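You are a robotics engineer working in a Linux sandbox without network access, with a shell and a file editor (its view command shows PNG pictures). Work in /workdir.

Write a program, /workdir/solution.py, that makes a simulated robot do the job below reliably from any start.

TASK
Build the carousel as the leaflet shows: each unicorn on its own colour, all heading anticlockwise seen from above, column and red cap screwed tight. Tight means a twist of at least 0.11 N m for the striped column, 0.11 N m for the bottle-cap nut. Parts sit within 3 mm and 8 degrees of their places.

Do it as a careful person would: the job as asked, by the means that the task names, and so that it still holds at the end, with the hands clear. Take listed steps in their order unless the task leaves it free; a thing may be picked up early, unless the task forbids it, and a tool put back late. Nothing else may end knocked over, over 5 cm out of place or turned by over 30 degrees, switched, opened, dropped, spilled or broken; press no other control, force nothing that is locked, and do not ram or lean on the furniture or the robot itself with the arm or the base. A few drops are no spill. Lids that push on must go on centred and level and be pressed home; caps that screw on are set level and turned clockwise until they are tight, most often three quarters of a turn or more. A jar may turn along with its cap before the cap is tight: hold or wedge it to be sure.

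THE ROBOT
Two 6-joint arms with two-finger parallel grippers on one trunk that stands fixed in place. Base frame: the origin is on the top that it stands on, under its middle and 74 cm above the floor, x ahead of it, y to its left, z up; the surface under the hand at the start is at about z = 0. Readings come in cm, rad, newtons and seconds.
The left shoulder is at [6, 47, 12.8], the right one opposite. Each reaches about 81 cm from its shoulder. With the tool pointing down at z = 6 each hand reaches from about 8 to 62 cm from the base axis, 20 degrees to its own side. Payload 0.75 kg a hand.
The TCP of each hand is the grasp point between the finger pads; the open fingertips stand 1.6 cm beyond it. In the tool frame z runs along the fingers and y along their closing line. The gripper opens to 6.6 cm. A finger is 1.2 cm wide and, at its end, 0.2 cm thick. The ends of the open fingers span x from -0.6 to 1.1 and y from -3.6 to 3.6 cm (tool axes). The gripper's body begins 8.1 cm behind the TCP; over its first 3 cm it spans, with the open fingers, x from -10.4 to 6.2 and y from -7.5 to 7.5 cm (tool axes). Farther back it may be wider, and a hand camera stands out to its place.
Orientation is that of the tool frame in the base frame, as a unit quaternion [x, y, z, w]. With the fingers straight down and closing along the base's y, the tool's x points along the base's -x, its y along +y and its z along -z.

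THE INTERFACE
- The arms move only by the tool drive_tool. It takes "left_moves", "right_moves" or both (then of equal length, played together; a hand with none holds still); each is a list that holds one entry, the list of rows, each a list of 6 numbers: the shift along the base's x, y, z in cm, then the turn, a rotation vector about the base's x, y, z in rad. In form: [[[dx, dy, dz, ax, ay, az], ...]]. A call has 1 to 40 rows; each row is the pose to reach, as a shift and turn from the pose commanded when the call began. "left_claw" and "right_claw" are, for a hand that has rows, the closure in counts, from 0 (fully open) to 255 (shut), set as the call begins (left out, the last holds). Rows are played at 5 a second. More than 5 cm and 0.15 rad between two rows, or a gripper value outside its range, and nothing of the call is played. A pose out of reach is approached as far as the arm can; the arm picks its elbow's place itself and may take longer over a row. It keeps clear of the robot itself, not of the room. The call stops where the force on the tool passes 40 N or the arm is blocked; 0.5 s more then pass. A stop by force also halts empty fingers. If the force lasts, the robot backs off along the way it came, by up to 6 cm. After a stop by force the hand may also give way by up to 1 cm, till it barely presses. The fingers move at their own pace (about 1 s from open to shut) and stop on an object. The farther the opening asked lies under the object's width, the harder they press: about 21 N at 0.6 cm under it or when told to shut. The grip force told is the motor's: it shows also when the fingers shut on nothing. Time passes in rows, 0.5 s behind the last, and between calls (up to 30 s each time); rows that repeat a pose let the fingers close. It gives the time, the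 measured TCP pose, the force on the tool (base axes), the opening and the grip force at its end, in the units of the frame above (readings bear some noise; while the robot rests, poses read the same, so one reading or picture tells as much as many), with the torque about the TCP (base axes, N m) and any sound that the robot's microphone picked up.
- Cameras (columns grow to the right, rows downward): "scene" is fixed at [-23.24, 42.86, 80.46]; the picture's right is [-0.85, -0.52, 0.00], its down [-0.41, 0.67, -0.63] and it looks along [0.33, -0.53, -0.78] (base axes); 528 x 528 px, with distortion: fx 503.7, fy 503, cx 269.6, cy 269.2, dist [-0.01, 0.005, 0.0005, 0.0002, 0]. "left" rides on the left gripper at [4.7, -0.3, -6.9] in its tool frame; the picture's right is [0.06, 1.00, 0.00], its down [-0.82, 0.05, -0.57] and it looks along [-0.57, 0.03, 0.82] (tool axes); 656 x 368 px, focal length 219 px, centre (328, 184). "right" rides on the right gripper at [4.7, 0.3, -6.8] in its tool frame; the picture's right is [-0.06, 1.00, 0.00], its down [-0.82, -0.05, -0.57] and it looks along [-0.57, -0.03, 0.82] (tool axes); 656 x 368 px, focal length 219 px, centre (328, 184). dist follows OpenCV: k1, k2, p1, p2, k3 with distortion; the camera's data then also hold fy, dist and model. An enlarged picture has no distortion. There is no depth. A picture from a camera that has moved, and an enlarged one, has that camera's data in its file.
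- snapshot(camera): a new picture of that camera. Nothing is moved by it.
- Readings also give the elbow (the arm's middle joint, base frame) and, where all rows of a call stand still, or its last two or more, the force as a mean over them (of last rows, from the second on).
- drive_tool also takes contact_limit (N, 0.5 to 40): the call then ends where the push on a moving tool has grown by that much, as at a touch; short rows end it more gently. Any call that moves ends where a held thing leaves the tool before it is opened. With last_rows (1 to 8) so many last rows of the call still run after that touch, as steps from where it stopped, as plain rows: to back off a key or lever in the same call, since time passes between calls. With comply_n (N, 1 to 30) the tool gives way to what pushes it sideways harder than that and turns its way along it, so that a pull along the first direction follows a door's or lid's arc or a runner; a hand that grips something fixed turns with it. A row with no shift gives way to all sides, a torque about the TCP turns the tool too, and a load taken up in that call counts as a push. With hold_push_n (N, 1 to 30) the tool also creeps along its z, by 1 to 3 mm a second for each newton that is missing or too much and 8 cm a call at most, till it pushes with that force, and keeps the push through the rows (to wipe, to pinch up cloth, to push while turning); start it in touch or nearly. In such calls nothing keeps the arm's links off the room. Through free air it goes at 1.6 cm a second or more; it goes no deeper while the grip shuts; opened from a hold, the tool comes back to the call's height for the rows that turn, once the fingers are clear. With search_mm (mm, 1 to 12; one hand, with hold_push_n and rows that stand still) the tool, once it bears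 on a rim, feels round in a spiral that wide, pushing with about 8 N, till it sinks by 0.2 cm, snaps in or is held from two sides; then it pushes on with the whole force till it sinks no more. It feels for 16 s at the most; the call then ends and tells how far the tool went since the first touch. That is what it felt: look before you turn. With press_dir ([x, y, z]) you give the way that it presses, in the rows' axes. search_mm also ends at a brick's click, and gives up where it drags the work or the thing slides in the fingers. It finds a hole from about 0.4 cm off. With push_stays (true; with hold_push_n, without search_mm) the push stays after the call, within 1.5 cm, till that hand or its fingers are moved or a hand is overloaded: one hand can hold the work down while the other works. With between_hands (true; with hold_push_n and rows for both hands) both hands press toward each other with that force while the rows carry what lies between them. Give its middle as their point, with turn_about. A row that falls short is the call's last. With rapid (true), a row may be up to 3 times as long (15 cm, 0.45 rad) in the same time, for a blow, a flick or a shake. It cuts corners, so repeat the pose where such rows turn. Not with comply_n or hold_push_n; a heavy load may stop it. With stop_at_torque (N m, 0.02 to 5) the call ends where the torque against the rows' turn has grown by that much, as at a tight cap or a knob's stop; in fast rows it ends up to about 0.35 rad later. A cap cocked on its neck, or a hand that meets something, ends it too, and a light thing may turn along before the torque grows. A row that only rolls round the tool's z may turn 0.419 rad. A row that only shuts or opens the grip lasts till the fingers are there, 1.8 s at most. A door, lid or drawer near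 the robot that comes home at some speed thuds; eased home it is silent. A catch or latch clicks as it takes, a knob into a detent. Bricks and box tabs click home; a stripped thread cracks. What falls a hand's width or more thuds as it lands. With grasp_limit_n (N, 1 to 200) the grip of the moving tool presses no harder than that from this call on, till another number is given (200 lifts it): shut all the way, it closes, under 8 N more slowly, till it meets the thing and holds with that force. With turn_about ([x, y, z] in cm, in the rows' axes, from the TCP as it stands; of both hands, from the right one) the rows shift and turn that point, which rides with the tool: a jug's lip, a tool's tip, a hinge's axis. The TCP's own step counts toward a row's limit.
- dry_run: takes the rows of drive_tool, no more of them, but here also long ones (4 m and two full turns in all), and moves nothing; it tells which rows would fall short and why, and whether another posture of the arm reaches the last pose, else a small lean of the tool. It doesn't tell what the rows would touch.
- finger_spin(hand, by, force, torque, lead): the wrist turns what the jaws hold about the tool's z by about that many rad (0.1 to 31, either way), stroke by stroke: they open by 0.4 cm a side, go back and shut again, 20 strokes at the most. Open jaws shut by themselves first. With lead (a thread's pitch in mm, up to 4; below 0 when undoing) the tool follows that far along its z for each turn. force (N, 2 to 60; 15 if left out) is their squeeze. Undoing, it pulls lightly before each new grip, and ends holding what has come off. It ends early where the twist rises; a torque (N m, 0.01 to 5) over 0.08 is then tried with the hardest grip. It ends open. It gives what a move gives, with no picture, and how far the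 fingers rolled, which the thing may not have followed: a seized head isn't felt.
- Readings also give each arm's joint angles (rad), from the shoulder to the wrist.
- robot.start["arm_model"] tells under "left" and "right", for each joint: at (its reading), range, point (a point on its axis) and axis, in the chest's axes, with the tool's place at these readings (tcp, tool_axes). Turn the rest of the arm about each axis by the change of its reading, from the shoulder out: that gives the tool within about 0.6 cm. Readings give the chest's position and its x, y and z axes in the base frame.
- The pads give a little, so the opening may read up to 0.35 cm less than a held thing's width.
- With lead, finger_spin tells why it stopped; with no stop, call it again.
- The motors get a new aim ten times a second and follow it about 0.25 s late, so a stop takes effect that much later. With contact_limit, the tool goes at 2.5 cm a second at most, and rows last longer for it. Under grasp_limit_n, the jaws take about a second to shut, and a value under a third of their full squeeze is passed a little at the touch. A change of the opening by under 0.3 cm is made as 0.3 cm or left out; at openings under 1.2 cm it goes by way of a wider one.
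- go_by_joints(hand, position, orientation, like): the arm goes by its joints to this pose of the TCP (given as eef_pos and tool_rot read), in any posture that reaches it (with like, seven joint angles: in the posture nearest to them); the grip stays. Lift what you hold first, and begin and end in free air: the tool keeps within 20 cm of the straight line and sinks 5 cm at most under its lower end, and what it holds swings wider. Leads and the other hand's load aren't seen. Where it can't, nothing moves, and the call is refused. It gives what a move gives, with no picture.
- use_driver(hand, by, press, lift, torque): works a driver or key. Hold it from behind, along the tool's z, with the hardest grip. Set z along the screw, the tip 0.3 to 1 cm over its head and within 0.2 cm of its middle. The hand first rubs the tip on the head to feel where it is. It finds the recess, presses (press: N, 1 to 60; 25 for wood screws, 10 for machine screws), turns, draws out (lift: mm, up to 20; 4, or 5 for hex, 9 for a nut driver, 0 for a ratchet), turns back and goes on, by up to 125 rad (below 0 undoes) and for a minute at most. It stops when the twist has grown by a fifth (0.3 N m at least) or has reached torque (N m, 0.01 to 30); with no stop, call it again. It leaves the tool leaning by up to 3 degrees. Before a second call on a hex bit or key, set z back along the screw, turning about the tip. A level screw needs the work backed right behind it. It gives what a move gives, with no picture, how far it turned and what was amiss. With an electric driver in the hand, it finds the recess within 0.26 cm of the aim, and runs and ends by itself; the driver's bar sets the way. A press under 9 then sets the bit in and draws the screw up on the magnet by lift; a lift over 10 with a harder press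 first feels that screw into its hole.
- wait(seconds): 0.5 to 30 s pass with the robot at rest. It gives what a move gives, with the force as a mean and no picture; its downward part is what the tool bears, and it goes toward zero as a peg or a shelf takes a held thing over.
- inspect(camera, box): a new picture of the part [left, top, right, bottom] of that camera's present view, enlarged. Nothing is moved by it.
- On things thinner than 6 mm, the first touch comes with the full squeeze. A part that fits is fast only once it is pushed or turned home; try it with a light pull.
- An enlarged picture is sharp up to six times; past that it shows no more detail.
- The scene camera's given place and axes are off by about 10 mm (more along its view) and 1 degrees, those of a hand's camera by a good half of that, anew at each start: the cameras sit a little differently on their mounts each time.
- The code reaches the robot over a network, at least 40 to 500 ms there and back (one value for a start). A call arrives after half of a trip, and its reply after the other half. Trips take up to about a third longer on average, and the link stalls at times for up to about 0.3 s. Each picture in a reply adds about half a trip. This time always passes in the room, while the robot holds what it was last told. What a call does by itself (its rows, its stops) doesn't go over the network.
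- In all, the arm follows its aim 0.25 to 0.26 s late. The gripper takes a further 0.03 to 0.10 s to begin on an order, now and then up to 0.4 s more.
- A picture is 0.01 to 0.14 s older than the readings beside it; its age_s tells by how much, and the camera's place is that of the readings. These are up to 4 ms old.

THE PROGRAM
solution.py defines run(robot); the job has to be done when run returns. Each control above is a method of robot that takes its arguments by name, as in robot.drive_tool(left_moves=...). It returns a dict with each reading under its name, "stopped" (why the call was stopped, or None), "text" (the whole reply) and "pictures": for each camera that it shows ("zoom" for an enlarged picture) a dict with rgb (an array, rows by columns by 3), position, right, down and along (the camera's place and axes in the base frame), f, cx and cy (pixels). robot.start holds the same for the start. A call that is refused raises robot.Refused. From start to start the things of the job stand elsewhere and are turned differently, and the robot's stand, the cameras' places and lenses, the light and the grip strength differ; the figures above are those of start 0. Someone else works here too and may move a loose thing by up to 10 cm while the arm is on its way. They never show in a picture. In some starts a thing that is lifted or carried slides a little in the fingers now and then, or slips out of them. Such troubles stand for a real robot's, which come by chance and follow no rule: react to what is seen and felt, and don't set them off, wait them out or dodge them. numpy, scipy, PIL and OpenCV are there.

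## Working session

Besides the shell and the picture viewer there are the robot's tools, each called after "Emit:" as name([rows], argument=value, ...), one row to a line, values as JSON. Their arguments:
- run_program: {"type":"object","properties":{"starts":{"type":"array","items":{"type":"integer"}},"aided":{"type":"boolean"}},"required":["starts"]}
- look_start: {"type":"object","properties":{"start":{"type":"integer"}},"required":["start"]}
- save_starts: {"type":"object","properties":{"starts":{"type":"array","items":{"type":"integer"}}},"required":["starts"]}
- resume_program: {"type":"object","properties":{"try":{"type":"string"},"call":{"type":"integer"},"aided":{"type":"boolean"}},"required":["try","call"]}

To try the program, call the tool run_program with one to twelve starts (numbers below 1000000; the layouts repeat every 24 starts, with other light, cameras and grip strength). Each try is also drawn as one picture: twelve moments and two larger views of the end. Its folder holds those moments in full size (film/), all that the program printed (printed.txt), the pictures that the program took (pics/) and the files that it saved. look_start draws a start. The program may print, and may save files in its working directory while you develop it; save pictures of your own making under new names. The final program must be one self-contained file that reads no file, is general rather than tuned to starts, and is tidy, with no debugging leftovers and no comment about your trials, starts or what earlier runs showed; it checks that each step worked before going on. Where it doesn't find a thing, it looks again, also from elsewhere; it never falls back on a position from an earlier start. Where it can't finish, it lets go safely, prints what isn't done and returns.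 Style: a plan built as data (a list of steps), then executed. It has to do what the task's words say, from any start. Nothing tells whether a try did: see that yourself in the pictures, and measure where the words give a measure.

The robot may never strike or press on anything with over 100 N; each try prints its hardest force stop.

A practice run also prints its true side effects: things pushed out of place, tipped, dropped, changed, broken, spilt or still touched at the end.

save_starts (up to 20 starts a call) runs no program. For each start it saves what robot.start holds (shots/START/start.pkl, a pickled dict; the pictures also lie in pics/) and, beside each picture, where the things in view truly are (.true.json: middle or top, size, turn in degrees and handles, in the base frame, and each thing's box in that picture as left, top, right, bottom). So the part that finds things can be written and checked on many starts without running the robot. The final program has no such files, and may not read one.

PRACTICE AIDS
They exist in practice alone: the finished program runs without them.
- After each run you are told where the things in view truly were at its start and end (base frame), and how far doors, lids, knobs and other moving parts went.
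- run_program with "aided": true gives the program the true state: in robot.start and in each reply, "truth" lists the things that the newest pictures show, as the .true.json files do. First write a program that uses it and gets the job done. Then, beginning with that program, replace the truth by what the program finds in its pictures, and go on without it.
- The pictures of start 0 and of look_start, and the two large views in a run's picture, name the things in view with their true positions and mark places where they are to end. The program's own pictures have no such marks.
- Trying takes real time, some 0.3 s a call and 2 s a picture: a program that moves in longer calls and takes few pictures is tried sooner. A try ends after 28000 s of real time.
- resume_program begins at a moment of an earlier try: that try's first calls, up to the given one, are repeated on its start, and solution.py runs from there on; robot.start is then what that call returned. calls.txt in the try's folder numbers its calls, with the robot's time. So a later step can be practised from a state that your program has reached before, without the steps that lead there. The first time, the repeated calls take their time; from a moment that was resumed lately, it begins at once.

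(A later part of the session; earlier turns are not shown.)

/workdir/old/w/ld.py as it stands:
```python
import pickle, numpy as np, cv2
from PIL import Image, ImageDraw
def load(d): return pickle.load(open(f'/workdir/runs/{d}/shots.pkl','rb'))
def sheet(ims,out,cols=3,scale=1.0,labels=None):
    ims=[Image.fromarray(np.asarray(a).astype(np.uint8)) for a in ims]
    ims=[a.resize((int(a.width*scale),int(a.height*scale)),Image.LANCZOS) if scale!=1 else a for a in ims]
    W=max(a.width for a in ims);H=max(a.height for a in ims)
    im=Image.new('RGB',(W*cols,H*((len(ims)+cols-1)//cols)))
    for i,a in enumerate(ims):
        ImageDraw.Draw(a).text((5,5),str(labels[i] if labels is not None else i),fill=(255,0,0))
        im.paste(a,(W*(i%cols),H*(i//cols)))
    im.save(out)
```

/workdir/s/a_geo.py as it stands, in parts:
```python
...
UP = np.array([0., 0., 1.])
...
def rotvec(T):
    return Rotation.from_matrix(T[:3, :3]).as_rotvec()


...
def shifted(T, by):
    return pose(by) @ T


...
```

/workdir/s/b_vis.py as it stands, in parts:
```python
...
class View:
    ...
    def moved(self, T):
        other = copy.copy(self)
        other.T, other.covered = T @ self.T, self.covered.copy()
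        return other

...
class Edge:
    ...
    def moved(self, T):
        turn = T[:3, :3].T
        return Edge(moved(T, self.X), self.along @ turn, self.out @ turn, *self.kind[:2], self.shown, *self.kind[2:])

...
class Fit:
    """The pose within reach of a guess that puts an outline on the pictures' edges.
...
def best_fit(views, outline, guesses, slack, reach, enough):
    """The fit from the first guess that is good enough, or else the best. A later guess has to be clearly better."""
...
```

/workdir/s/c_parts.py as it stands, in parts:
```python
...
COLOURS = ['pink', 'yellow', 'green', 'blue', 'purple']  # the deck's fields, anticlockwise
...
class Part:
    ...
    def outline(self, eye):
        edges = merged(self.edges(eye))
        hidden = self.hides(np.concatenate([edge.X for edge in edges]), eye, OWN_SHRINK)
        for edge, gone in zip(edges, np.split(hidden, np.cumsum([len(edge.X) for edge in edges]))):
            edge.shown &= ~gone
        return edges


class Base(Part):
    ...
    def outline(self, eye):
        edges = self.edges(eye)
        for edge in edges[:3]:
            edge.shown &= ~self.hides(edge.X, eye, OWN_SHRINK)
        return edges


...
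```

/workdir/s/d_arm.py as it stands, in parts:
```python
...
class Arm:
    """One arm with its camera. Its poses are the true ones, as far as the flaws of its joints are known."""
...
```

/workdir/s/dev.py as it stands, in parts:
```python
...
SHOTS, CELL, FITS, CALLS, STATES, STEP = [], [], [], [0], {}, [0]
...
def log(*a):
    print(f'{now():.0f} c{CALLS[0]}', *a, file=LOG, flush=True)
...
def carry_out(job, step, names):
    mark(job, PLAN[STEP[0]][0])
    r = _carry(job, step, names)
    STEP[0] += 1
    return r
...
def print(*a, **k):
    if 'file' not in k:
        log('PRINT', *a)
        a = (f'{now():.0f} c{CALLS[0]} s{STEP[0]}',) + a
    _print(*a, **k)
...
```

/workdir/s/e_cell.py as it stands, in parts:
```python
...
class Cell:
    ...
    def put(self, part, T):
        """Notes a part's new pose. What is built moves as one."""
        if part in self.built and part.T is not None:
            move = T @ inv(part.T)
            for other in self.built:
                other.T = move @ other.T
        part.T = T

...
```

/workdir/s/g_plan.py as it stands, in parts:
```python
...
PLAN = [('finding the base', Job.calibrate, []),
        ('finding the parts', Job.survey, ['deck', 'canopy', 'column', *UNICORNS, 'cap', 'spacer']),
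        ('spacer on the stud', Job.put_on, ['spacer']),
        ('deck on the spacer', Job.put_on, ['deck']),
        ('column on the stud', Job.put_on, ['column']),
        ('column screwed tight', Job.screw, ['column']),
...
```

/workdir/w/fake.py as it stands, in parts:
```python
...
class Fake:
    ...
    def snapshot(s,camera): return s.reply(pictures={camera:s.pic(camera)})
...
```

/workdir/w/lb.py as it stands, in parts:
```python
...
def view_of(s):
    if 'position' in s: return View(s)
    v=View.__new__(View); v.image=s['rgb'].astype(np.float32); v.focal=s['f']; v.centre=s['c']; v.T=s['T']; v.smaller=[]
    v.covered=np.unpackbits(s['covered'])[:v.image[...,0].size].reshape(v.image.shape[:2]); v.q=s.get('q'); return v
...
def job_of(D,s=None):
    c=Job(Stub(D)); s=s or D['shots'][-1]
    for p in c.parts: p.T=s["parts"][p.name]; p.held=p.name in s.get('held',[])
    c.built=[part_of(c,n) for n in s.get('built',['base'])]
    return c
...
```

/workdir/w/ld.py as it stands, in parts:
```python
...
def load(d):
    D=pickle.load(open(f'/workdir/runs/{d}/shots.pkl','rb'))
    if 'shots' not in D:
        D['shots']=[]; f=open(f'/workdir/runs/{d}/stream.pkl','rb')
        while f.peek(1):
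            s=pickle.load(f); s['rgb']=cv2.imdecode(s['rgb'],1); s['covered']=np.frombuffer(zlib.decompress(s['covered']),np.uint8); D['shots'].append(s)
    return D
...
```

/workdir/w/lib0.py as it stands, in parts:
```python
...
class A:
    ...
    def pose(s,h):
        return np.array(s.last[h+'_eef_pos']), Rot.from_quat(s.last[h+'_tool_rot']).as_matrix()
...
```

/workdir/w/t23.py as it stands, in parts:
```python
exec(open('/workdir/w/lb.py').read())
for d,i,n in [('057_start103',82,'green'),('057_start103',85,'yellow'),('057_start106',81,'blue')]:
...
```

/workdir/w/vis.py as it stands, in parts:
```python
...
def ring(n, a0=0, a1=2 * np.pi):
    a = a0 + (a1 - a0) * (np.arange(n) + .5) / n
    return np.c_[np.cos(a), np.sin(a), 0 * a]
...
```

```bash
cd /workdir/w; cat ld.py; sed -n '/first unicorn/,/third unicorn/p' ../runs/058_start114/log.txt | cut -c1-220
```

```text
import pickle, numpy as np, cv2
from PIL import Image, ImageDraw
import zlib
def load(d):
    D=pickle.load(open(f'/workdir/runs/{d}/shots.pkl','rb'))
    if 'shots' not in D:
        D['shots']=[]; f=open(f'/workdir/runs/{d}/stream.pkl','rb')
        while f.peek(1):
            s=pickle.load(f); s['rgb']=cv2.imdecode(s['rgb'],1); s['covered']=np.frombuffer(zlib.decompress(s['covered']),np.uint8); D['shots'].append(s)
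    return D
def sheet(ims,out,cols=3,scale=1.0,labels=None):
    ims=[Image.fromarray(np.asarray(a).astype(np.uint8)) for a in ims]
    ims=[a.resize((int(a.width*scale),int(a.height*scale)),Image.LANCZOS) if scale!=1 else a for a in ims]
    W=max(a.width for a in ims);H=max(a.height for a in ims)
    im=Image.new('RGB',(W*cols,H*((len(ims)+cols-1)//cols)))
    for i,a in enumerate(ims):
        ImageDraw.Draw(a).text((5,5),str(labels[i] if labels is not None else i),fill=(255,0,0))
        im.paste(a,(W*(i%cols),H*(i//cols)))
    im.save(out)
508 c206 == first unicorn on its colour
508 c209 choose 3.0 left pink unicorn
515 c212 refit pink unicorn 1x[#51 sh 0.72 sup 89 d [0.22, 0.31, 0.29] [0.2, -0.6, 0.2]]
523 c215 settle n1 [-0.02, -0.13, 0.14] [-0.3, 0.1, -0.0]
523 c216 refit pink unicorn 7x[#52 sh 0.69 sup 114 d [0.21, 0.24, 0.01] [-0.3, 0.1, -0.2]]
526 c217 settle n1 [0.04, -0.11, 0.04] [-0.3, 0.1, 0.1]
528 c218 take left pink unicorn grip [-1.44, -0.0, 4.56] [0.45, -0.0, -0.89] F [-0.5, 5.5, 0.6] M [-0.34, 0.07, 0.06] open 0.19
542 c222 settle n1 [-0.07, -0.03, 0.16] [-0.2, 0.1, 0.3]
545 c223 watch [13.4, -6.8, 13.9] [0.3, 0.54, -0.79]
545 c224 register True 1x[#53 sh 0.92 sup 161 d [0.17, 0.04, 0.05] [-0.0, 0.2, -0.7]]
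545 c225 register True 1x[#54 sh 0.93 sup 318 d [-0.21, -0.05, -0.09] [-0.1, -0.3, 0.6]]
545 c225 measure 1x[#53,54 sh 0.72 sup 106 d [0.01, 0.02, -0.0] [-0.1, 0.3, -0.1]] off [-0.24, -0.09, 2.32] [-0.4, -0.4, 1.0]
549 c226 settle n1 [-0.04, -0.0, 0.04] [0.1, -0.0, -0.1]
549 c226 line_up 
554 c227 press_to True to -0.29 at -0.08 F [-0.2, 0.8, -1.0] M [-0.08, 0.04, -0.03] open 0.19
554 c228 register True 1x[#55 sh 0.93 sup 172 d [-0.03, -0.05, 0.04] [-1.6, 0.6, -0.2]]
554 c228 gets_home True off [-0.02, -0.02, -0.08] [-0.1, 0.1, 0.0]
554 c228 insert [-0.02, -0.02, -0.08] [-0.1, 0.1, 0.0] F [-0.2, 0.8, -1.0] M [-0.08, 0.04, -0.03] open 0.19
563 c233 turn_deck deck [18.18, -0.27, 4.46] yaw 29.5 tilt [0.2, -0.1] h -0.08 F [-2.5, 2.9, 0.9] M [0.2, -0.04, -0.02] open 0.19
580 c238 watch [20.5, -6.5, 14.5] [0.19, 0.54, -0.82]
580 c239 register True 1x[#56 sh 0.92 sup 305 d [-0.28, 0.06, -0.1] [-0.1, -0.3, 1.6]]
580 c239 fit_seated 0.83 [-0.02, 0.0, 0.03] [-1.8, 3.9, 0.3]
580 c239 check_seat pink unicorn 1x[#56 sh 0.83 sup 121 d [-0.02, 0.0, 0.03] [-1.8, 3.9, 0.3]] [22.78, 2.55, 4.74] yaw 121.2 tilt [-0.1, 0.0]  base 
580 c239 == second unicorn on its colour
580 c240 choose 2.9 left purple unicorn
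588 c243 refit purple unicorn 1x[#57 sh 0.83 sup 170 d [-0.04, 0.16, 0.22] [0.2, -0.5, -0.9]]
595 c246 settle n1 [0.02, -0.14, 0.07] [-0.3, -0.1, -0.2]
595 c247 refit purple unicorn 1x[#58 sh 0.76 sup 127 d [0.04, 0.08, 0.04] [0.1, -0.0, 0.2]]
598 c248 settle n1 [-0.07, 0.04, -0.03] [-0.2, -0.1, 0.2]
600 c249 take left purple unicorn grip [-1.52, 0.0, 4.42] [0.45, -0.0, -0.89] F [-0.2, 2.3, -1.0] M [-0.24, -0.1, -0.03] open 0.19
616 c253 settle n1 [0.1, -0.01, 0.1] [0.0, -0.3, -0.1]
620 c254 watch [6.7, -11.4, 17.1] [0.72, 0.33, -0.61]
620 c255 register True 1x[#59 sh 0.93 sup 161 d [-0.13, -0.04, 0.15] [0.0, 0.0, -0.5]]
620 c256 register True 1x[#60 sh 0.94 sup 339 d [-0.03, 0.12, -0.26] [-0.3, 0.2, 0.6]]
620 c256 measure 1x[#59,60 sh 0.71 sup 122 d [-0.03, 0.02, 0.06] [-0.2, 0.3, -0.1]] off [0.23, 0.08, 2.09] [-0.1, -0.0, 0.4]
624 c257 settle n1 [-0.05, 0.02, -0.08] [-0.1, -0.0, -0.0]
624 c257 line_up 
628 c258 press_to True to -0.29 at 0.05 F [5.2, -5.9, 0.3] M [0.04, 0.12, -0.06] open 0.19
628 c259 register True 1x[#61 sh 0.92 sup 169 d [0.01, 0.04, 0.02] [-0.0, 0.1, -0.1]]
628 c259 gets_home True off [0.0, 0.01, 0.05] [0.2, 0.1, 0.3]
628 c259 insert [0.0, 0.01, 0.05] [0.2, 0.1, 0.3] F [5.2, -5.9, 0.3] M [0.04, 0.12, -0.06] open 0.19
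639 c264 turn_deck deck [17.9, -0.31, 4.48] yaw 0.6 tilt [-0.1, -0.0] h -0.08 F [0.0, 0.8, -0.8] M [-0.01, 0.12, -0.01] open 0.19
656 c269 watch [19.9, -16.1, 15.1] [0.06, 0.87, -0.49]
656 c270 register True 1x[#62 sh 0.90 sup 233 d [0.39, 0.13, -0.16] [0.1, -0.1, 0.5]]
656 c270 fit_seated 0.83 [-0.04, 0.01, 0.04] [-1.0, 4.3, -0.9]
656 c270 check_seat purple unicorn 1x[#62 sh 0.83 sup 215 d [-0.04, 0.01, 0.04] [-1.0, 4.3, -0.9]] [20.08, -5.5, 4.72] yaw 19.1 tilt [-0.2, -0.1]  base 
656 c270 == third unicorn on its colour
```

```bash
cd /workdir/w; cat > t24.py <<'E'
import sys,re
exec(open('/workdir/w/lb.py').read())
def lean(c,v,p):
    seat=p.T=c.seat(p); o=c.outline([p],seat)
    fits=[Fit([v],o,seat@pose(turn=np.radians([a,b,0])),((.06,.06,.06),(.06,.06,.02)),.3) for a in (-4.5,0,4.5) for b in (0,4)]
    f=max(fits,key=lambda f:f.merit); g=inv(seat)@f.T; m=moved(g,[0,0,3.55])
    return f,np.degrees(rotvec(g)),m
for d in sys.argv[1:]:
    D=load(d); S=D['shots']; T={}
    for i,s in enumerate(S):
        if s['tag'] not in('fit_seated','measure','gets_home'): continue
        c=job_of(D,s)
        if len(c.built)<5: continue
        v=view_of(s); at=c.deck.T
        f=best_fit([v],c.outline([c.deck],at),[shifted(at,v.T[:3,:3]@w) for w in (0*UP,*ring(4)*.7)],(.5,(.04,.04,.03)),.7,.66)
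        if f.share<.55 or f.support<60: continue
        c.put(c.deck,f.T)
        for p in c.built:
            if p.flat and not p.held:
                f,r,m=lean(c,v,p)
                if f.share>.62 and f.support>45: T.setdefault(p.colour,[]).append(f'{i}:{m[1]*-10:+.1f},{m[0]*10:+.1f}')
    print(d)
    for k,t in T.items(): print('  ',k[:2],' '.join(t))
E
(python t24.py 058_start114 058_start107 058_start111 > /tmp/a.txt &  python t24.py 058_start117 058_start116 058_start113 > /tmp/b.txt; wait); cat /tmp/a.txt /tmp/b.txt
```

```text
058_start114
   pi 56:+2.8,+0.1 62:+2.4,+0.1 65:+2.5,-0.2 66:+2.9,+0.2 67:-2.4,-0.1 68:+0.0,+2.6 71:-0.2,+2.7 72:+0.4,+3.0 73:-1.7,+0.0 74:+2.4,+0.0 77:+2.5,-0.0 78:+2.4,+0.0 79:+0.7,+0.0 80:+0.4,+0.3 81:+1.3,+0.0 82:+0.3,+0.3 83:+2.0,+2.7 89:+3.1,-0.6 90:+2.6,-0.3
   pu 62:-0.0,+2.4 65:+0.4,+2.4 66:+0.1,+2.8 67:+0.6,-0.1 68:-2.5,+2.3 71:-2.1,+2.3 72:-2.5,+2.7 73:-1.6,-0.3 74:-0.5,+2.7 78:+0.0,+2.5 80:+2.7,+1.1 82:+2.7,+1.1 84:-0.4,+0.1 89:-0.1,+0.1
   ye 68:+3.0,+2.0 71:+2.5,+1.8 72:+1.8,+1.7 73:-2.3,+2.4 74:+3.7,+0.8 77:+2.5,+0.8 78:+2.9,+1.2 80:-2.3,+0.4 82:-2.4,+0.3 83:+2.5,+0.0 84:+2.0,+0.2 90:+2.6,+0.1 91:+2.5,+0.0
   gr 74:-2.5,-0.0 78:-2.6,-0.3 80:+2.2,-0.1 82:+2.8,-0.3 84:-0.1,-0.2 89:-0.0,-0.5 90:-0.1,-0.1 91:-0.4,-0.2
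   bl 84:+0.2,+0.2 89:+0.2,+0.4 90:+0.5,+0.3
058_start107
   gr 64:-0.1,-0.2 68:-0.1,-0.2 70:+0.3,-0.2 73:+0.6,-0.4 74:+0.1,-0.2 75:+0.7,-0.3 76:+0.2,-0.2 78:+2.5,-0.2 79:+2.7,+0.1 83:+2.7,-0.3 85:+2.6,-0.4 87:+2.5,-0.4 90:+2.4,-0.4 91:+2.5,-0.1 92:+2.4,+2.1 93:+2.5,+2.4 99:+2.7,+2.0 100:+2.6,+2.8
   pi 70:+0.5,-0.2 75:+0.5,-0.3 79:-1.2,+1.6 83:-0.3,+0.9 84:-1.2,+1.4 86:-0.3,-0.3 98:-2.4,-0.4 99:-2.2,-0.3 100:-2.5,-0.5
   pu 78:-2.1,+2.7 79:-2.4,+2.5 82:-2.2,+2.3 84:-2.3,+2.3 86:+2.7,-0.5 91:-2.4,-0.0 93:-2.4,+0.1 98:-2.4,-0.3 99:-2.3,-0.4
   ye 87:-0.3,+0.2 90:-0.1,+0.1 91:-0.5,+0.4 92:+0.9,+2.1 93:+0.8,+2.8 98:+1.1,+2.5 100:+0.9,+2.7
   bl 93:-0.1,+2.5 99:+1.0,+2.1
058_start111
   gr 53:+2.3,-0.3 57:+2.6,-0.4 59:+2.7,-0.5 61:+2.6,-0.3 64:+2.4,-0.3 65:+2.6,-0.1 66:+2.4,-0.3 67:+2.7,+0.1 68:+2.4,-0.3 69:-1.3,+1.4 73:-1.5,+1.7 75:+2.3,-0.1 78:+3.1,-0.3 79:+2.5,-0.2 80:+3.0,-0.3 81:+2.5,-0.2 83:-2.5,-0.3 88:-2.1,-0.1
   pi 61:-0.1,+0.1 72:+2.4,+2.2 74:-2.6,+2.5 75:-1.3,+2.5 78:-1.2,+2.4 80:-1.1,+2.3 82:-1.0,+2.4 88:-1.4,+2.3 89:-1.1,+2.8 90:-0.8,+2.4
   bl 69:+2.5,-0.0 73:+2.8,+0.4 75:-0.2,+0.1 78:+0.3,-0.2 79:-0.2,+0.2 81:-0.2,+0.2 83:-0.2,+0.0
   ye 75:+0.2,-0.4 78:+0.4,-0.2 79:+0.4,-0.5 80:+0.4,-0.1 81:+0.4,-0.6 83:+2.5,-0.3 88:+2.3,-0.0 89:+3.3,+0.2
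   pu 83:+0.5,+0.3 89:-0.3,-0.2 90:-0.1,-0.3
058_start117
   pi 55:-0.0,+0.1 59:-0.2,+0.2 61:+2.8,+2.4 64:+1.7,+2.4 65:+1.4,+2.7 66:-2.9,-0.3 67:+2.3,-0.1 71:+2.2,-0.3 72:-0.0,-0.3 73:-0.0,-0.2 79:+2.4,+0.9 80:+2.3,+1.0 82:+2.6,+0.2 87:+2.7,+0.2
   bl 61:+0.1,+0.0 65:+0.1,-0.1 67:+2.6,+3.1 71:+2.6,+3.1 73:+0.4,+3.0 80:+2.7,+2.2 87:-0.1,-0.4 88:-0.4,-0.3
   gr 67:+2.3,-0.2 70:+3.2,-0.4 71:+2.4,-0.2 73:-2.7,+0.1 82:+2.6,+0.2 87:+2.6,-0.4
   pu 79:+2.7,+1.0 80:+2.4,+1.1 81:+2.6,-0.3 82:+1.6,+0.4 87:+2.4,-0.2 88:+2.6,+0.3
   ye 82:-0.4,+0.0 88:+0.2,-0.1
058_start116
   pi 60:+3.1,+2.7 64:+2.8,+2.5 66:-2.3,+0.2 69:-2.4,-0.2 70:-2.2,+0.3 71:-2.4,-0.1 72:-2.2,+0.3 73:+2.3,-0.3 74:-0.2,+2.7 77:+0.1,+2.3 79:+2.7,-0.5 80:+2.9,+0.2 84:+2.6,+0.0 85:+2.7,-0.4 86:+2.6,-0.1 87:+2.4,-0.3 88:-2.3,-0.1 89:-2.0,-0.5 94:-1.9,-0.6
   pu 66:-0.1,-0.3 69:+0.3,-0.4 70:+0.1,-0.2 71:+0.2,-0.4 72:+0.1,-0.1 73:+2.3,-0.5 74:+2.4,+1.2 78:+2.4,+1.2 80:+2.4,-0.3 87:+1.6,-0.8 88:-0.2,-0.5 89:-0.1,-0.0 94:-0.1,-0.1 95:-0.2,-0.5
   ye 74:+2.9,+0.0 77:+2.5,-0.3 78:+2.6,-0.2 79:-2.4,-0.4 80:-1.6,-0.4 81:-2.3,-0.3 85:-2.4,-0.3 87:-2.4,-0.3 89:-2.4,-0.4 95:-2.4,-0.4 96:-2.4,-0.4
   gr 80:+2.4,-0.1 81:+2.2,-0.1 85:+2.8,-0.1 87:+2.8,-0.1 89:-0.0,-0.1 94:-0.2,-0.2 95:-0.5,+0.4 96:-0.3,-0.1
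   bl 89:-0.2,-0.1 94:-0.2,-0.1 95:+0.3,+0.2
058_start113
   pu 62:+2.5,+0.2 67:-2.9,+0.1 68:-1.9,+0.1 71:-2.3,-0.1 72:-2.1,-0.2 74:+2.4,+0.8 78:+3.1,+1.1 80:-2.1,-0.3 92:+2.6,-0.1 93:+2.4,-0.2 94:+2.6,-0.2 96:+2.5,-0.4
   pi 68:-0.0,+2.5 72:+0.0,+2.5 78:-2.6,-0.1 80:+0.1,+2.4 84:+0.1,+2.3 86:-1.8,+2.3 87:-2.8,+2.8 92:-2.8,+2.6 93:-2.4,+2.8 94:-2.4,+2.8 95:-3.0,+2.7 96:-2.5,+1.6
   ye 74:-2.1,-0.3 77:-2.5,-0.4 78:-2.4,-0.2 79:-0.2,-0.4 84:+2.5,+1.1 85:+2.6,+1.6 86:-0.3,-0.3 87:+2.6,+0.1 92:+2.8,+0.3 93:+3.3,+0.3 94:+3.2,+0.2 96:+2.7,+0.2
   bl 80:-2.4,+0.4 85:-2.3,+0.2 87:+2.5,+1.9 92:+2.6,+1.5 95:+2.8,+1.4
   gr 87:-2.7,+0.4 94:-1.6,-0.1
```

```bash
cd /workdir/s; cat res.sh; sed -n '/fifth unicorn/,$p' ../runs/058_start114/log.txt | cut -c1-200 | tail -62; tail -45 ../runs/058_start114/calls.txt | cut -c1-160
```

```text
#!/bin/sh
# res.sh RUN CALL exp.py
cd /workdir/s; python3 - "$1" "$2" <<'PY'
import pickle,sys,base64
D=pickle.load(open(f'/workdir/runs/{sys.argv[1]}/shots.pkl','rb')); n=int(sys.argv[2])
open('res.py','w').write('RES = %r\n'%base64.b64encode(pickle.dumps((D['start'],D['states'][n],n))))
PY
./mk.sh dev.py res.py $3
970 c399 check_load 1x[#94 sh 0.76 sup 38 d [-0.08, -0.02, 0.26] [0.4, 2.4, -0.0]] part [14.65, 32.52, 5.09] yaw 0.0 tilt [-0.2, 4.9] 
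976 c401 check_load 1x[#95 sh 0.83 sup 40 d [0.07, 0.01, -0.05] [-1.0, 3.2, 0.1]] part [18.21, -0.21, 20.2] yaw 7.9 tilt [-0.8, -3.3] 
978 c402 settle n1 [-0.02, -0.11, -0.34] [0.5, 0.2, 0.2]
984 c403 watch [8.9, -10.5, 26.3] [0.43, 0.43, -0.79]
984 c404 register True 1x[#96 sh 0.76 sup 77 d [-0.16, 0.11, 0.01] [0.1, 0.2, -0.0]]
984 c405 register True 1x[#97 sh 0.82 sup 190 d [-0.02, -0.21, -0.06] [0.2, 0.0, 0.0]]
984 c405 measure 1x[#96,97 sh 0.84 sup 68 d [-0.03, 0.02, 0.07] [-1.3, 1.6, 0.1]] off [0.16, -0.24, 1.49] [0.3, -2.1, 105.2]
986 c406 settle n1 [0.02, -0.03, -0.07] [-0.0, -0.2, -0.2]
986 c407 register True 1x[#98 sh 0.80 sup 79 d [0.01, -0.0, -0.02] [-0.0, -0.0, 0.0]]
986 c408 register True 1x[#99 sh 0.81 sup 186 d [-0.04, -0.2, -0.04] [0.3, 0.0, 0.0]]
986 c408 measure 1x[#98,99 sh 0.76 sup 62 d [-0.03, 0.01, 0.03] [0.5, 0.3, -0.1]] off [0.03, -0.07, 1.36] [0.3, 0.6, 104.8]
1000 c413 settle n5 [-0.02, -0.1, -0.08] [0.0, 0.0, 0.0] q [1.3, 0.35, 1.14, 0.04, 1.54, -0.13]
1000 c413 line_up 
1003 c414 press_to True to -0.37 at 0.45 F [4.2, -14.2, 9.8] M [0.46, -0.01, 0.02] open 2.94
1003 c414 gets_home True off [-0.01, -0.04, 0.45] [-0.7, 0.8, 105.1]
1003 c414 insert [-0.01, -0.04, 0.45] [-0.7, 0.8, 105.1] F [4.2, -14.2, 9.8] M [0.46, -0.01, 0.02] open 2.94
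1016 c418 watch [21.0, -9.4, 24.8] [-0.15, 0.55, -0.82]
1016 c419 register True 1x[#100 sh 0.81 sup 148 d [0.06, -0.3, 0.03] [0.6, -0.0, 0.0]]
1016 c419 fit_seated 0.84 [0.01, -0.03, 0.02] [2.1, 0.8, 0.0]
1016 c419 check_seat cap 1x[#100 sh 0.84 sup 55 d [0.01, -0.03, 0.02] [2.1, 0.8, 0.0]] [18.06, -0.44, 18.46] yaw 7.8 tilt [-0.1, -0.3]  base 
1016 c419 == cap screwed tight
1024 c422 refit cap 1x[#101 sh 0.97 sup 61 d [0.08, 0.36, 0.26] [-0.7, 0.5, 0.0]]
1030 c425 settle n1 [-0.02, 0.07, -0.23] [-0.1, -0.1, 0.1]
1030 c426 refit cap 1x[#102 sh 0.85 sup 59 d [0.01, -0.04, -0.08] [0.4, -0.4, -0.0]]
1032 c427 settle n1 [-0.1, -0.04, -0.0] [-0.0, -0.1, -0.0]
1035 c428 take right cap grip [0.36, -0.0, 2.02] [0.0, 0.0, -1.0] F [-2.7, -6.9, -0.7] M [0.26, -0.12, -0.08] open 2.88
1047 c431 relax F [3.4, 12.9, 24.3] M [-0.24, 0.02, 0.07] open 2.88 [18.07, -0.45, 20.4]
1048 c432 spin False 2.79 push 15.00
1054 c435 refit cap 1x[#103 sh 0.95 sup 65 d [0.18, 0.03, 0.13] [0.1, -0.1, -0.0]]
1056 c436 settle n1 [0.01, 0.07, -0.15] [-0.2, 0.0, -0.0]
1059 c437 regrip [18.15, -0.07, 18.53] yaw -0.0 tilt [-0.1, 0.1] 
1070 c440 relax F [4.1, 14.5, 23.3] M [-0.27, 0.09, 0.05] open 2.85 [18.04, -0.28, 19.83]
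1071 c441 spin False 2.8 push 15.00
1077 c444 refit cap 1x[#104 sh 0.92 sup 65 d [0.17, 0.06, 0.33] [0.5, -0.8, -0.0]]
1082 c446 settle n2 [-0.06, -0.06, -0.03] [-0.1, -0.1, 0.1]
1084 c447 regrip [18.17, -0.05, 18.37] yaw -0.0 tilt [-0.1, 0.1] 
1095 c450 relax F [3.9, 14.7, 23.1] M [-0.17, 0.16, 0.04] open 2.91 [18.12, -0.46, 19.81]
1097 c451 spin False 2.79 push 15.00
1102 c454 refit cap 1x[#105 sh 0.94 sup 67 d [0.16, 0.1, 0.43] [0.2, -0.1, 0.0]]
1104 c455 settle n1 [0.09, -0.06, 0.24] [0.2, -0.1, 0.0]
1106 c456 regrip [18.19, 0.01, 18.31] yaw 0.0 tilt [0.1, -0.0] 
1118 c459 relax F [3.1, 12.4, 21.3] M [-0.22, 0.05, 0.22] open 2.85 [18.09, -0.27, 19.84]
1119 c460 spin False 2.78 push 15.00
1124 c463 refit cap 1x[#106 sh 0.93 sup 66 d [0.18, 0.01, 0.55] [0.5, -0.3, -0.0]]
1127 c464 settle n1 [0.04, 0.09, 0.05] [0.2, 0.1, -0.1]
1129 c465 regrip [18.2, -0.02, 18.23] yaw -0.0 tilt [-0.1, 0.0] 
1132 c467 STOPPED right ['carry_out', 'carry_out', 'screw', 'spin', 'command'] stopped in row 3 (right hand): the torque grew by the amount asked; the commanded pose is now the measured one F [1.6, 6.
1133 c468 relax F [-0.4, -2.2, -0.5] M [0.13, -0.03, -0.07] open 2.94 [18.09, -0.19, 19.88]
1134 c469 spin True -2.74 push 15.00
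1138 c472 refit cap 1x[#107 sh 0.90 sup 64 d [0.34, -0.2, 0.26] [0.3, -0.7, 0.0]]
1140 c473 settle n1 [-0.05, 0.02, -0.17] [-0.0, 0.0, 0.1]
1142 c474 regrip [18.52, -0.2, 18.23] yaw 0.0 tilt [-0.0, 0.0] 
1155 c484 relax F [3.0, 8.4, 17.5] M [-0.25, 0.09, 0.47] open 2.85 [18.3, -0.5, 19.51]
1157 c485 wring 0.28 [(0.03, -2.806), (0.04, -2.763), (0.03, -2.716), (0.04, -2.665), (0.12, -2.621), (0.11, -2.566), (0.1, -2.512), (0.1, -2.464), (0.28, -2.424), (0.47, -2.386), (0.01, -2.388)]
1171 c491 search canopy 1 [0.76, 0.8] [18.29, -0.38, 13.31] yaw 0.0 tilt [-0.1, 0.1] 
1175 c492 watch [10.1, 8.9, 25.3] [0.4, -0.4, -0.82]
1175 c493 register True 1x[#109 sh 0.76 sup 126 d [-0.03, 0.01, -0.16] [0.3, -0.0, 0.0]]
1175 c493 fit_seated 0.86 [-0.01, 0.02, 0.02] [-1.1, -1.1, -0.0]
1175 c493 check_seat cap 1x[#109 sh 0.86 sup 57 d [-0.01, 0.02, 0.02] [-1.1, -1.1, -0.0]] [18.25, -0.36, 17.95] yaw -105.0 tilt [-0.1, -0.2]  base 
1175 c493 == hands clear
1179 c494 PRINT The carousel is built.
1179 c494 PRINT wall 1603 peak MB 169
450 1095.4 s drive_tool
451 1096.7 s drive_tool
452 1098.4 s drive_tool
453 1102.1 s drive_tool
454 1102.4 s inspect
455 1104.3 s drive_tool
456 1106.5 s drive_tool
457 1108.0 s drive_tool
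458 1113.7 s drive_tool
459 1117.8 s drive_tool
460 1119.1 s drive_tool
461 1120.8 s drive_tool
462 1124.5 s drive_tool
463 1124.9 s inspect
464 1126.8 s drive_tool
465 1129.2 s drive_tool
466 1130.7 s drive_tool
467 1132.1 s drive_tool
468 1133.2 s go_by_joints
469 1134.4 s drive_tool
470 1136.3 s drive_tool
471 1137.5 s drive_tool
472 1137.8 s inspect
473 1139.8 s drive_tool
474 1142.1 s drive_tool
475 1143.7 s drive_tool
476 1145.0 s drive_tool
477 1146.3 s drive_tool
478 1147.6 s drive_tool
479 1148.9 s drive_tool
480 1150.1 s drive_tool
481 1151.5 s drive_tool
482 1152.8 s drive_tool
483 1154.0 s drive_tool
484 1155.3 s drive_tool
485 1156.6 s drive_tool
486 1158.3 s drive_tool
487 1160.4 s drive_tool
488 1166.2 s drive_tool
489 1167.8 s drive_tool
490 1171.0 s drive_tool
491 1171.4 s inspect
492 1175.1 s drive_tool
493 1175.5 s inspect
494 1179.3 s drive_tool
```

```bash
cd /workdir/s; cat > /workdir/w/x_lean.py <<'E'

def leans(c, robot):
    seen = {}
    for cam in ('left', 'scene'):
        for x in robot.snapshot(camera=cam)['truth']:
            seen[x['name']] = x
    b, d = seen.get('carousel base'), seen.get('carousel deck')
    s = ' '.join(f"{k[:2]} {seen[k + ' carousel unicorn']['tilt']}" if k + ' carousel unicorn' in seen else k[:2] + ' -' for k in COLOURS)
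    return f"{s} base {b and (b['centre'], b['yaw'], b['tilt'])} deck {d and (d['yaw'], d['tilt'])}"
def experiment(c):
    inner = Arm.call
    def call(self, control, **k):
        r = inner(self, control, **k)
        if control in ('drive_tool', 'go_by_joints'):
            stack = [f.name for f in traceback.extract_stack()[1:-1] if f.name not in ('outer', '_settle2', 'command', 'play')]
            log('LEAN', stack[-2:], leans(c, self.robot))
        return r
    Arm.call = call
    log('LEAN', leans(c, c.arms[0].robot))
    while STEP[0] < len(PLAN) and carry_out(c, *PLAN[STEP[0]][1:]):
        pass
E
./res.sh 058_start114 419 /workdir/w/x_lean.py; cat mk.sh
```

```text
#!/bin/sh
cd /workdir/s; cat [a-z]_*.py "$@" > ../solution.py; python3 -m py_compile ../solution.py
```

Emit:
resume_program(try="058_start114", call=419, aided=true)

```text
start 114: the program ran to its end; ended at 1221 s after 172 calls; force stops 0; side effects: none; picture: runs/059_start114/film.png
truly, at the start (base frame, cm): carousel base middle [17.9, -0.4, 3.8], turned 178.0 degrees; wooden spacer middle [3.2, 12.2, 1.3], turned -170.0 degrees; carousel deck middle [3.0, -19.5, 1.6], turned -167.0 degrees; pink carousel unicorn middle [6.8, 23.3, 4.2], turned -91.0 degrees; yellow carousel unicorn middle [0.9, 23.5, 4.2], turned -91.0 degrees; green carousel unicorn middle [12.8, 23.2, 4.2], turned -91.0 degrees; blue carousel unicorn middle [6.6, 14.3, 4.2], turned -91.0 degrees; purple carousel unicorn middle [12.6, 14.2, 4.2], turned -91.0 degrees; striped canopy middle [21.1, -25.0, 3.0], turned 91.0 degrees; striped column middle [20.7, 14.0, 6.8], turned 89.0 degrees; bottle-cap nut middle [14.2, 32.5, 0.7], turned 153.0 degrees; carousel leaflet middle [46.8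, 2.5, 13.3], turned -75.0 degrees; rider board middle [11.3, 18.7, 1.1], turned -91.0 degrees; canopy board middle [12.3, -25.2, 0.3], turned -89.0 degrees
truly, at the end (base frame, cm): carousel base middle [17.8, -0.1, 3.8], turned 178.0 degrees; carousel deck middle [17.9, -0.1, 5.4], turned 67.0 degrees; pink carousel unicorn middle [23.2, -2.4, 8.3], turned 67.0 degrees; yellow carousel unicorn middle [21.6, 4.3, 8.3], turned 139.0 degrees; green carousel unicorn middle [14.7, 4.5, 8.3], turned -149.0 degrees; blue carousel unicorn middle [12.4, -1.4, 8.3], turned -78.0 degrees; purple carousel unicorn middle [17.4, -5.7, 8.3], turned -4.0 degrees; striped canopy middle [17.8, -0.1, 15.6], turned 102.0 degrees; striped column middle [17.8, -0.1, 12.7], turned 88.0 degrees; bottle-cap nut middle [17.8, -0.1, 18.7], turned -23.0 degrees; canopy board middle [12.3, -25.2, 0.3], turned -89.0 degrees; rider board middle [11.2, 18.8, 1.1], turned -92.0 degrees; carousel leaflet middle [46.8, 2.5, 13.3], turned -75.0 degrees
1220 c481 s15 wall 493 peak MB 133
```

```bash
cd /workdir/runs; grep LEAN 059_start114/log.txt | sed "s/LEAN//; s/'//g" | cut -c1-150
```

```text
1016 c419  pi 5 ye 5 gr 5 bl 0 pu 1 base ([17.8, -0.1, 3.8], 179.0, 0) deck (68.0, 0)
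1023 c420  [take, travel] pi 5 ye 5 gr - bl 0 pu 1 base ([17.8, -0.1, 3.8], 179.0, 0) deck (68.0, 0)
1026 c421  [take, travel] pi 5 ye 5 gr - bl 0 pu 1 base ([17.8, -0.1, 3.8], 179.0, 0) deck (68.0, 0)
1029 c423  [take, set_opening] pi 5 ye 5 gr - bl 0 pu 1 base ([17.8, -0.1, 3.8], 179.0, 0) deck (68.0, 0)
1032 c424  [take, slide] pi 5 ye 5 gr - bl 0 pu 1 base ([17.8, -0.1, 3.8], 179.0, 0) deck (68.0, 0)
1035 c425  [take, settle] pi 5 ye 5 gr - bl 0 pu 1 base ([17.8, -0.1, 3.8], 179.0, 0) deck (68.0, 0)
1039 c427  [take, settle] pi 5 ye 5 gr - bl 0 pu 1 base ([17.8, -0.1, 3.8], 179.0, 0) deck (68.0, 0)
1042 c428  [close, set_opening] pi 5 ye 5 gr - bl 0 pu 0 base ([17.8, -0.1, 3.8], 179.0, 0) deck (68.0, 0)
1045 c429  [spin, circling] pi 5 ye 5 gr - bl 0 pu 0 base ([17.8, -0.1, 3.8], 179.0, 0) deck (68.0, 0)
1051 c430  [screw, spin] pi 5 ye 5 gr - bl 0 pu 0 base ([17.8, -0.1, 3.8], 179.0, 0) deck (68.0, 0)
1057 c431  [screw, spin] pi 5 ye 5 gr - bl 0 pu 0 base ([17.8, -0.1, 3.8], 179.0, 0) deck (68.0, 0)
1059 c432  [_relax2, relax] pi 5 ye 5 gr - bl 0 pu 0 base ([17.8, -0.1, 3.8], 179.0, 0) deck (68.0, 0)
1062 c433  [let_go, set_opening] pi 5 ye 5 gr - bl 0 pu 0 base ([17.8, -0.1, 3.8], 179.0, 0) deck (68.0, 0)
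1067 c434  [regrip, wind_back] pi 5 ye 5 gr - bl 0 pu 0 base ([17.8, -0.1, 3.8], 179.0, 0) deck (68.0, 0)
1070 c436  [regrip, settle] pi 5 ye 5 gr - bl 0 pu 0 base ([17.8, -0.1, 3.8], 179.0, 0) deck (68.0, 0)
1074 c437  [close, set_opening] pi 5 ye 5 gr - bl 0 pu 0 base ([17.8, -0.1, 3.8], 179.0, 0) deck (68.0, 0)
1077 c438  [spin, circling] pi 5 ye 5 gr - bl 0 pu 0 base ([17.8, -0.1, 3.8], 179.0, 0) deck (68.0, 0)
1083 c439  [screw, spin] pi 5 ye 5 gr - bl 0 pu 0 base ([17.8, -0.1, 3.8], 179.0, 0) deck (68.0, 0)
1089 c440  [screw, spin] pi 5 ye 5 gr - bl 0 pu 0 base ([17.8, -0.1, 3.8], 179.0, 0) deck (68.0, 0)
1091 c441  [_relax2, relax] pi 5 ye 5 gr - bl 0 pu 0 base ([17.8, -0.1, 3.8], 179.0, 0) deck (68.0, 0)
1094 c442  [let_go, set_opening] pi 5 ye 5 gr - bl 0 pu 0 base ([17.8, -0.1, 3.8], 179.0, 0) deck (68.0, 0)
1099 c443  [regrip, wind_back] pi 5 ye 5 gr - bl 0 pu 0 base ([17.8, -0.1, 3.8], 179.0, 0) deck (68.0, 0)
1102 c445  [regrip, settle] pi 5 ye 5 gr - bl 0 pu 0 base ([17.8, -0.1, 3.8], 179.0, 0) deck (68.0, 0)
1105 c446  [close, set_opening] pi 5 ye 5 gr - bl 0 pu 0 base ([17.8, -0.1, 3.8], 179.0, 0) deck (68.0, 0)
1108 c447  [spin, circling] pi 5 ye 5 gr - bl 0 pu 0 base ([17.8, -0.1, 3.8], 179.0, 0) deck (68.0, 0)
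1115 c448  [screw, spin] pi 5 ye 5 gr - bl 0 pu 0 base ([17.8, -0.1, 3.8], 179.0, 0) deck (68.0, 0)
1120 c449  [screw, spin] pi 5 ye 5 gr - bl 0 pu 0 base ([17.8, 0.0, 3.8], 179.0, 0) deck (68.0, 0)
1122 c450  [_relax2, relax] pi 5 ye 5 gr - bl 0 pu 0 base ([17.8, 0.0, 3.8], 179.0, 0) deck (68.0, 0)
1125 c451  [let_go, set_opening] pi 5 ye 5 gr - bl 0 pu 0 base ([17.8, 0.0, 3.8], 179.0, 0) deck (68.0, 0)
1130 c452  [regrip, wind_back] pi 5 ye 5 gr - bl 0 pu 0 base ([17.8, 0.0, 3.8], 179.0, 0) deck (68.0, 0)
1134 c454  [regrip, settle] pi 5 ye 5 gr - bl 0 pu 0 base ([17.8, 0.0, 3.8], 179.0, 0) deck (68.0, 0)
1137 c455  [close, set_opening] pi 5 ye 5 gr - bl 0 pu 0 base ([17.8, 0.0, 3.8], 179.0, 0) deck (68.0, 0)
1140 c456  [spin, circling] pi 5 ye 5 gr - bl 0 pu 0 base ([17.8, 0.0, 3.8], 179.0, 0) deck (68.0, 0)
1147 c457  [screw, spin] pi 5 ye 5 gr - bl 0 pu 0 base ([17.8, 0.0, 3.8], 179.0, 0) deck (68.0, 0)
1152 c458  [screw, spin] pi 5 ye 5 gr - bl 0 pu 0 base ([17.8, 0.0, 3.8], 179.0, 0) deck (68.0, 0)
1154 c459  [spin, anchor] pi 5 ye 5 gr - bl 0 pu 0 base ([17.8, 0.0, 3.8], 179.0, 0) deck (68.0, 0)
1157 c460  [_relax2, relax] pi 5 ye 5 gr - bl 0 pu 0 base ([17.8, 0.0, 3.8], 178.0, 0) deck (68.0, 0)
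1160 c461  [let_go, set_opening] pi 5 ye 5 gr - bl 0 pu 0 base ([17.8, 0.0, 3.8], 178.0, 0) deck (68.0, 0)
1164 c462  [regrip, wind_back] pi 5 ye 5 gr - bl 0 pu 0 base ([17.8, 0.0, 3.8], 178.0, 0) deck (68.0, 0)
1168 c464  [regrip, settle] pi 5 ye 5 gr - bl 0 pu 0 base ([17.8, 0.0, 3.8], 178.0, 0) deck (68.0, 0)
1171 c465  [close, set_opening] pi 5 ye 5 gr - bl 0 pu 0 base ([17.8, -0.1, 3.8], 178.0, 0) deck (68.0, 0)
1174 c466  [wring, circling] pi 5 ye 5 gr - bl 0 pu 0 base ([17.8, -0.1, 3.8], 178.0, 0) deck (68.0, 0)
1176 c467  [screw, wring] pi 5 ye 5 gr - bl 0 pu 0 base ([17.8, -0.1, 3.8], 178.0, 0) deck (68.0, 0)
1179 c468  [screw, wring] pi 5 ye 5 gr - bl 0 pu 0 base ([17.8, -0.1, 3.8], 178.0, 0) deck (68.0, 0)
1181 c469  [screw, wring] pi 5 ye 5 gr - bl 0 pu 0 base ([17.8, -0.1, 3.8], 178.0, 0) deck (68.0, 0)
1184 c470  [screw, wring] pi 5 ye 5 gr - bl 0 pu 0 base ([17.8, -0.1, 3.8], 178.0, 0) deck (68.0, 0)
1186 c471  [screw, wring] pi 5 ye 5 gr - bl 0 pu 0 base ([17.8, -0.1, 3.8], 178.0, 0) deck (68.0, 0)
1189 c472  [_relax2, relax] pi 5 ye 5 gr - bl 0 pu 0 base ([17.8, -0.1, 3.8], 178.0, 0) deck (68.0, 0)
1192 c473  [let_go, set_opening] pi 5 ye 5 gr - bl 0 pu 0 base ([17.8, -0.1, 3.8], 178.0, 0) deck (67.0, 0)
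1195 c474  [release, rise] pi 5 ye 5 gr - bl 0 pu 0 base ([17.8, -0.1, 3.8], 178.0, 0) deck (67.0, 0)
1202 c475  [rest, travel] pi 5 ye 5 gr - bl 0 pu 0 base ([17.8, -0.1, 3.8], 178.0, 0) deck (67.0, 0)
1205 c476  [rest, travel] pi 5 ye 5 gr - bl 0 pu 0 base ([17.8, -0.1, 3.8], 178.0, 0) deck (67.0, 0)
1209 c477  [views_of, travel] pi - ye - gr 5 bl 0 pu 0 base ([17.8, -0.1, 3.8], 178.0, 0) deck (67.0, 0)
1215 c479  [watch, travel] pi - ye 5 gr 5 bl 0 pu 0 base ([17.8, -0.1, 3.8], 178.0, 0) deck (67.0, 0)
1220 c481  [rest, travel] pi 5 ye 5 gr 5 bl 0 pu 0 base ([17.8, -0.1, 3.8], 178.0, 0) deck (67.0, 0)
```

```bash
cd /workdir/runs; for s in 109 113 115; do echo "--- $s"; grep -B9 -A7 "PRINT Trouble" 058_start$s/log.txt | cut -c1-210; done
```

```text
--- 109
645 c254 check_seat green unicorn 1x[#60 sh 0.88 sup 99 d [0.01, -0.01, 0.06] [-0.3, 0.1, 1.4]] [23.27, -1.69, 4.6] yaw 81.1 tilt [-0.1, 0.4]  base 
645 c254 == second unicorn on its colour
645 c255 choose 3.1 left yellow unicorn
653 c258 refit yellow unicorn 1x[#61 sh 0.77 sup 113 d [0.06, 0.12, 0.33] [0.2, 1.5, 0.7]]
664 c262 settle n2 [-0.04, 0.07, 0.08] [-0.1, -0.2, 0.1]
664 c263 refit yellow unicorn 1x[#62 sh 0.78 sup 126 d [-0.02, 0.03, 0.17] [-0.2, 0.2, -0.1]]
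667 c264 settle n1 [-0.0, -0.01, 0.16] [-0.1, 0.0, -0.2]
669 c265 take left yellow unicorn grip [-1.55, 0.0, 4.61] [0.45, -0.0, -0.89] F [-1.2, -1.6, 0.1] M [-0.1, -0.07, -0.03] open 0.23
687 c269 settle n1 [0.12, -0.03, 0.71] [-0.5, -0.3, -0.1]
687 c269 PRINT Trouble: the left hand does not get to its place.
687 c269 == recover
701 c275 search deck 1 [0.87, 0.36] [17.65, -0.75, 4.26] yaw -152.5 tilt [-0.1, 0.1] 
714 c278 settle n1 [0.02, -0.03, -0.24] [0.1, -0.2, 0.1]
720 c279 watch [18.1, -15.1, 13.7] [0.03, 0.8, -0.6]
720 c280 register True 1x[#64 sh 0.91 sup 155 d [-0.07, 0.01, 0.18] [0.3, -0.1, -0.3]]
720 c281 register True 1x[#65 sh 0.84 sup 257 d [0.37, 0.22, 0.07] [0.3, -0.0, -0.3]]
720 c281 measure 1x[#64,65 sh 0.76 sup 229 d [-0.09, -0.01, 0.07] [0.1, -0.1, 0.2]] off [0.16, 0.01, 1.68] [-0.2, -0.1, 0.3]
--- 113
785 c353 check_seat blue unicorn 1x[#80 sh 0.89 sup 113 d [0.04, 0.0, 0.07] [0.4, -4.5, 0.1]] [25.48, -2.33, 5.0] yaw 89.2 tilt [-0.0, -0.4]  base 
785 c353 == fifth unicorn on its colour
785 c353 choose 1.3 left green unicorn
792 c356 refit green unicorn 1x[#81 sh 0.76 sup 103 d [-0.05, 0.02, 0.24] [0.2, 0.8, -0.0]]
798 c359 settle n1 [-0.03, -0.1, 0.27] [-0.5, 0.1, -0.1]
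798 c360 refit green unicorn 1x[#82 sh 0.80 sup 132 d [0.01, -0.02, 0.05] [0.0, 0.2, -0.0]]
800 c361 settle n1 [-0.02, 0.03, 0.0] [-0.3, -0.2, 0.3]
802 c362 take left green unicorn grip [-1.59, 0.0, 4.46] [0.45, 0.0, -0.89] F [-1.1, 3.8, -0.7] M [-0.32, 0.0, 0.02] open 0.17
805 c363 travel FAILED there is no free way for the left hand 
805 c363 PRINT Trouble: there is no free way for the left hand.
805 c363 == recover
814 c368 search deck 1 [0.86, 0.71] [19.66, -2.49, 4.36] yaw 143.5 tilt [-0.1, 0.1] 
829 c372 settle n1 [0.23, 0.03, 0.04] [0.0, -0.1, 0.0]
834 c373 watch [20.4, -17.4, 14.0] [0.09, 0.8, -0.59]
834 c374 register True 1x[#84 sh 0.84 sup 107 d [0.13, 0.1, 0.09] [0.0, 0.1, 0.5]]
834 c375 register True 1x[#85 sh 0.81 sup 229 d [0.28, -0.1, -0.0] [0.3, -0.1, -0.9]]
834 c375 measure 1x[#84,85 sh 0.84 sup 239 d [0.04, 0.01, 0.04] [-0.1, -0.4, -0.0]] off [0.08, -0.11, 2.28] [0.1, -0.7, -0.6]
--- 115
1030 c417 check_load 1x[#99 sh 0.98 sup 41 d [-0.05, -0.0, 0.13] [-0.9, 2.2, -0.0]] part [14.27, 31.81, 5.17] yaw 0.2 tilt [-1.5, -0.1] 
1036 c419 check_load 1x[#100 sh 0.97 sup 41 d [0.02, 0.0, -0.02] [0.2, 0.6, -0.0]] part [16.42, -3.01, 19.94] yaw -13.8 tilt [0.1, -0.8] 
1039 c420 settle n1 [0.08, -0.06, -0.25] [0.3, 0.1, 0.0]
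1047 c421 watch [4.6, -10.3, 26.1] [0.74, 0.46, -0.49]
1047 c422 register True 1x[#101 sh 0.79 sup 83 d [-0.07, 0.08, 0.06] [-0.1, 0.1, -0.0]]
1047 c423 register False 5x[#102 sh 0.50 sup 97 d [-0.1, 0.1, -0.45] [-0.2, -0.3, 0.0]]
1047 c423 measure FAILED the carousel is not where it was 
1047 c423 line_up FAILED the carousel is not where it was 
1047 c423 insert FAILED the carousel is not where it was 
1047 c423 PRINT Trouble: the carousel is not where it was.
1047 c423 == recover
1070 c431 search canopy 1 [0.75, 0.76] [16.2, -3.29, 13.32] yaw -0.0 tilt [-0.1, -0.4] 
1078 c434 check_load 1x[#104 sh 0.99 sup 41 d [-0.0, 0.0, 0.0] [-0.2, 0.3, 0.0]] part [16.18, -3.2, 20.52] yaw 14.9 tilt [-0.0, -0.9] 
1081 c435 settle n1 [0.03, -0.11, -0.39] [0.3, 0.0, -0.1]
1086 c436 watch [7.2, -13.0, 25.9] [0.41, 0.45, -0.79]
1086 c437 register True 1x[#105 sh 0.75 sup 75 d [-0.01, 0.45, 0.01] [-0.4, -0.2, -0.0]]
1086 c438 register True 1x[#106 sh 0.66 sup 151 d [0.07, -0.3, -0.06] [0.0, -0.3, 0.0]]
```

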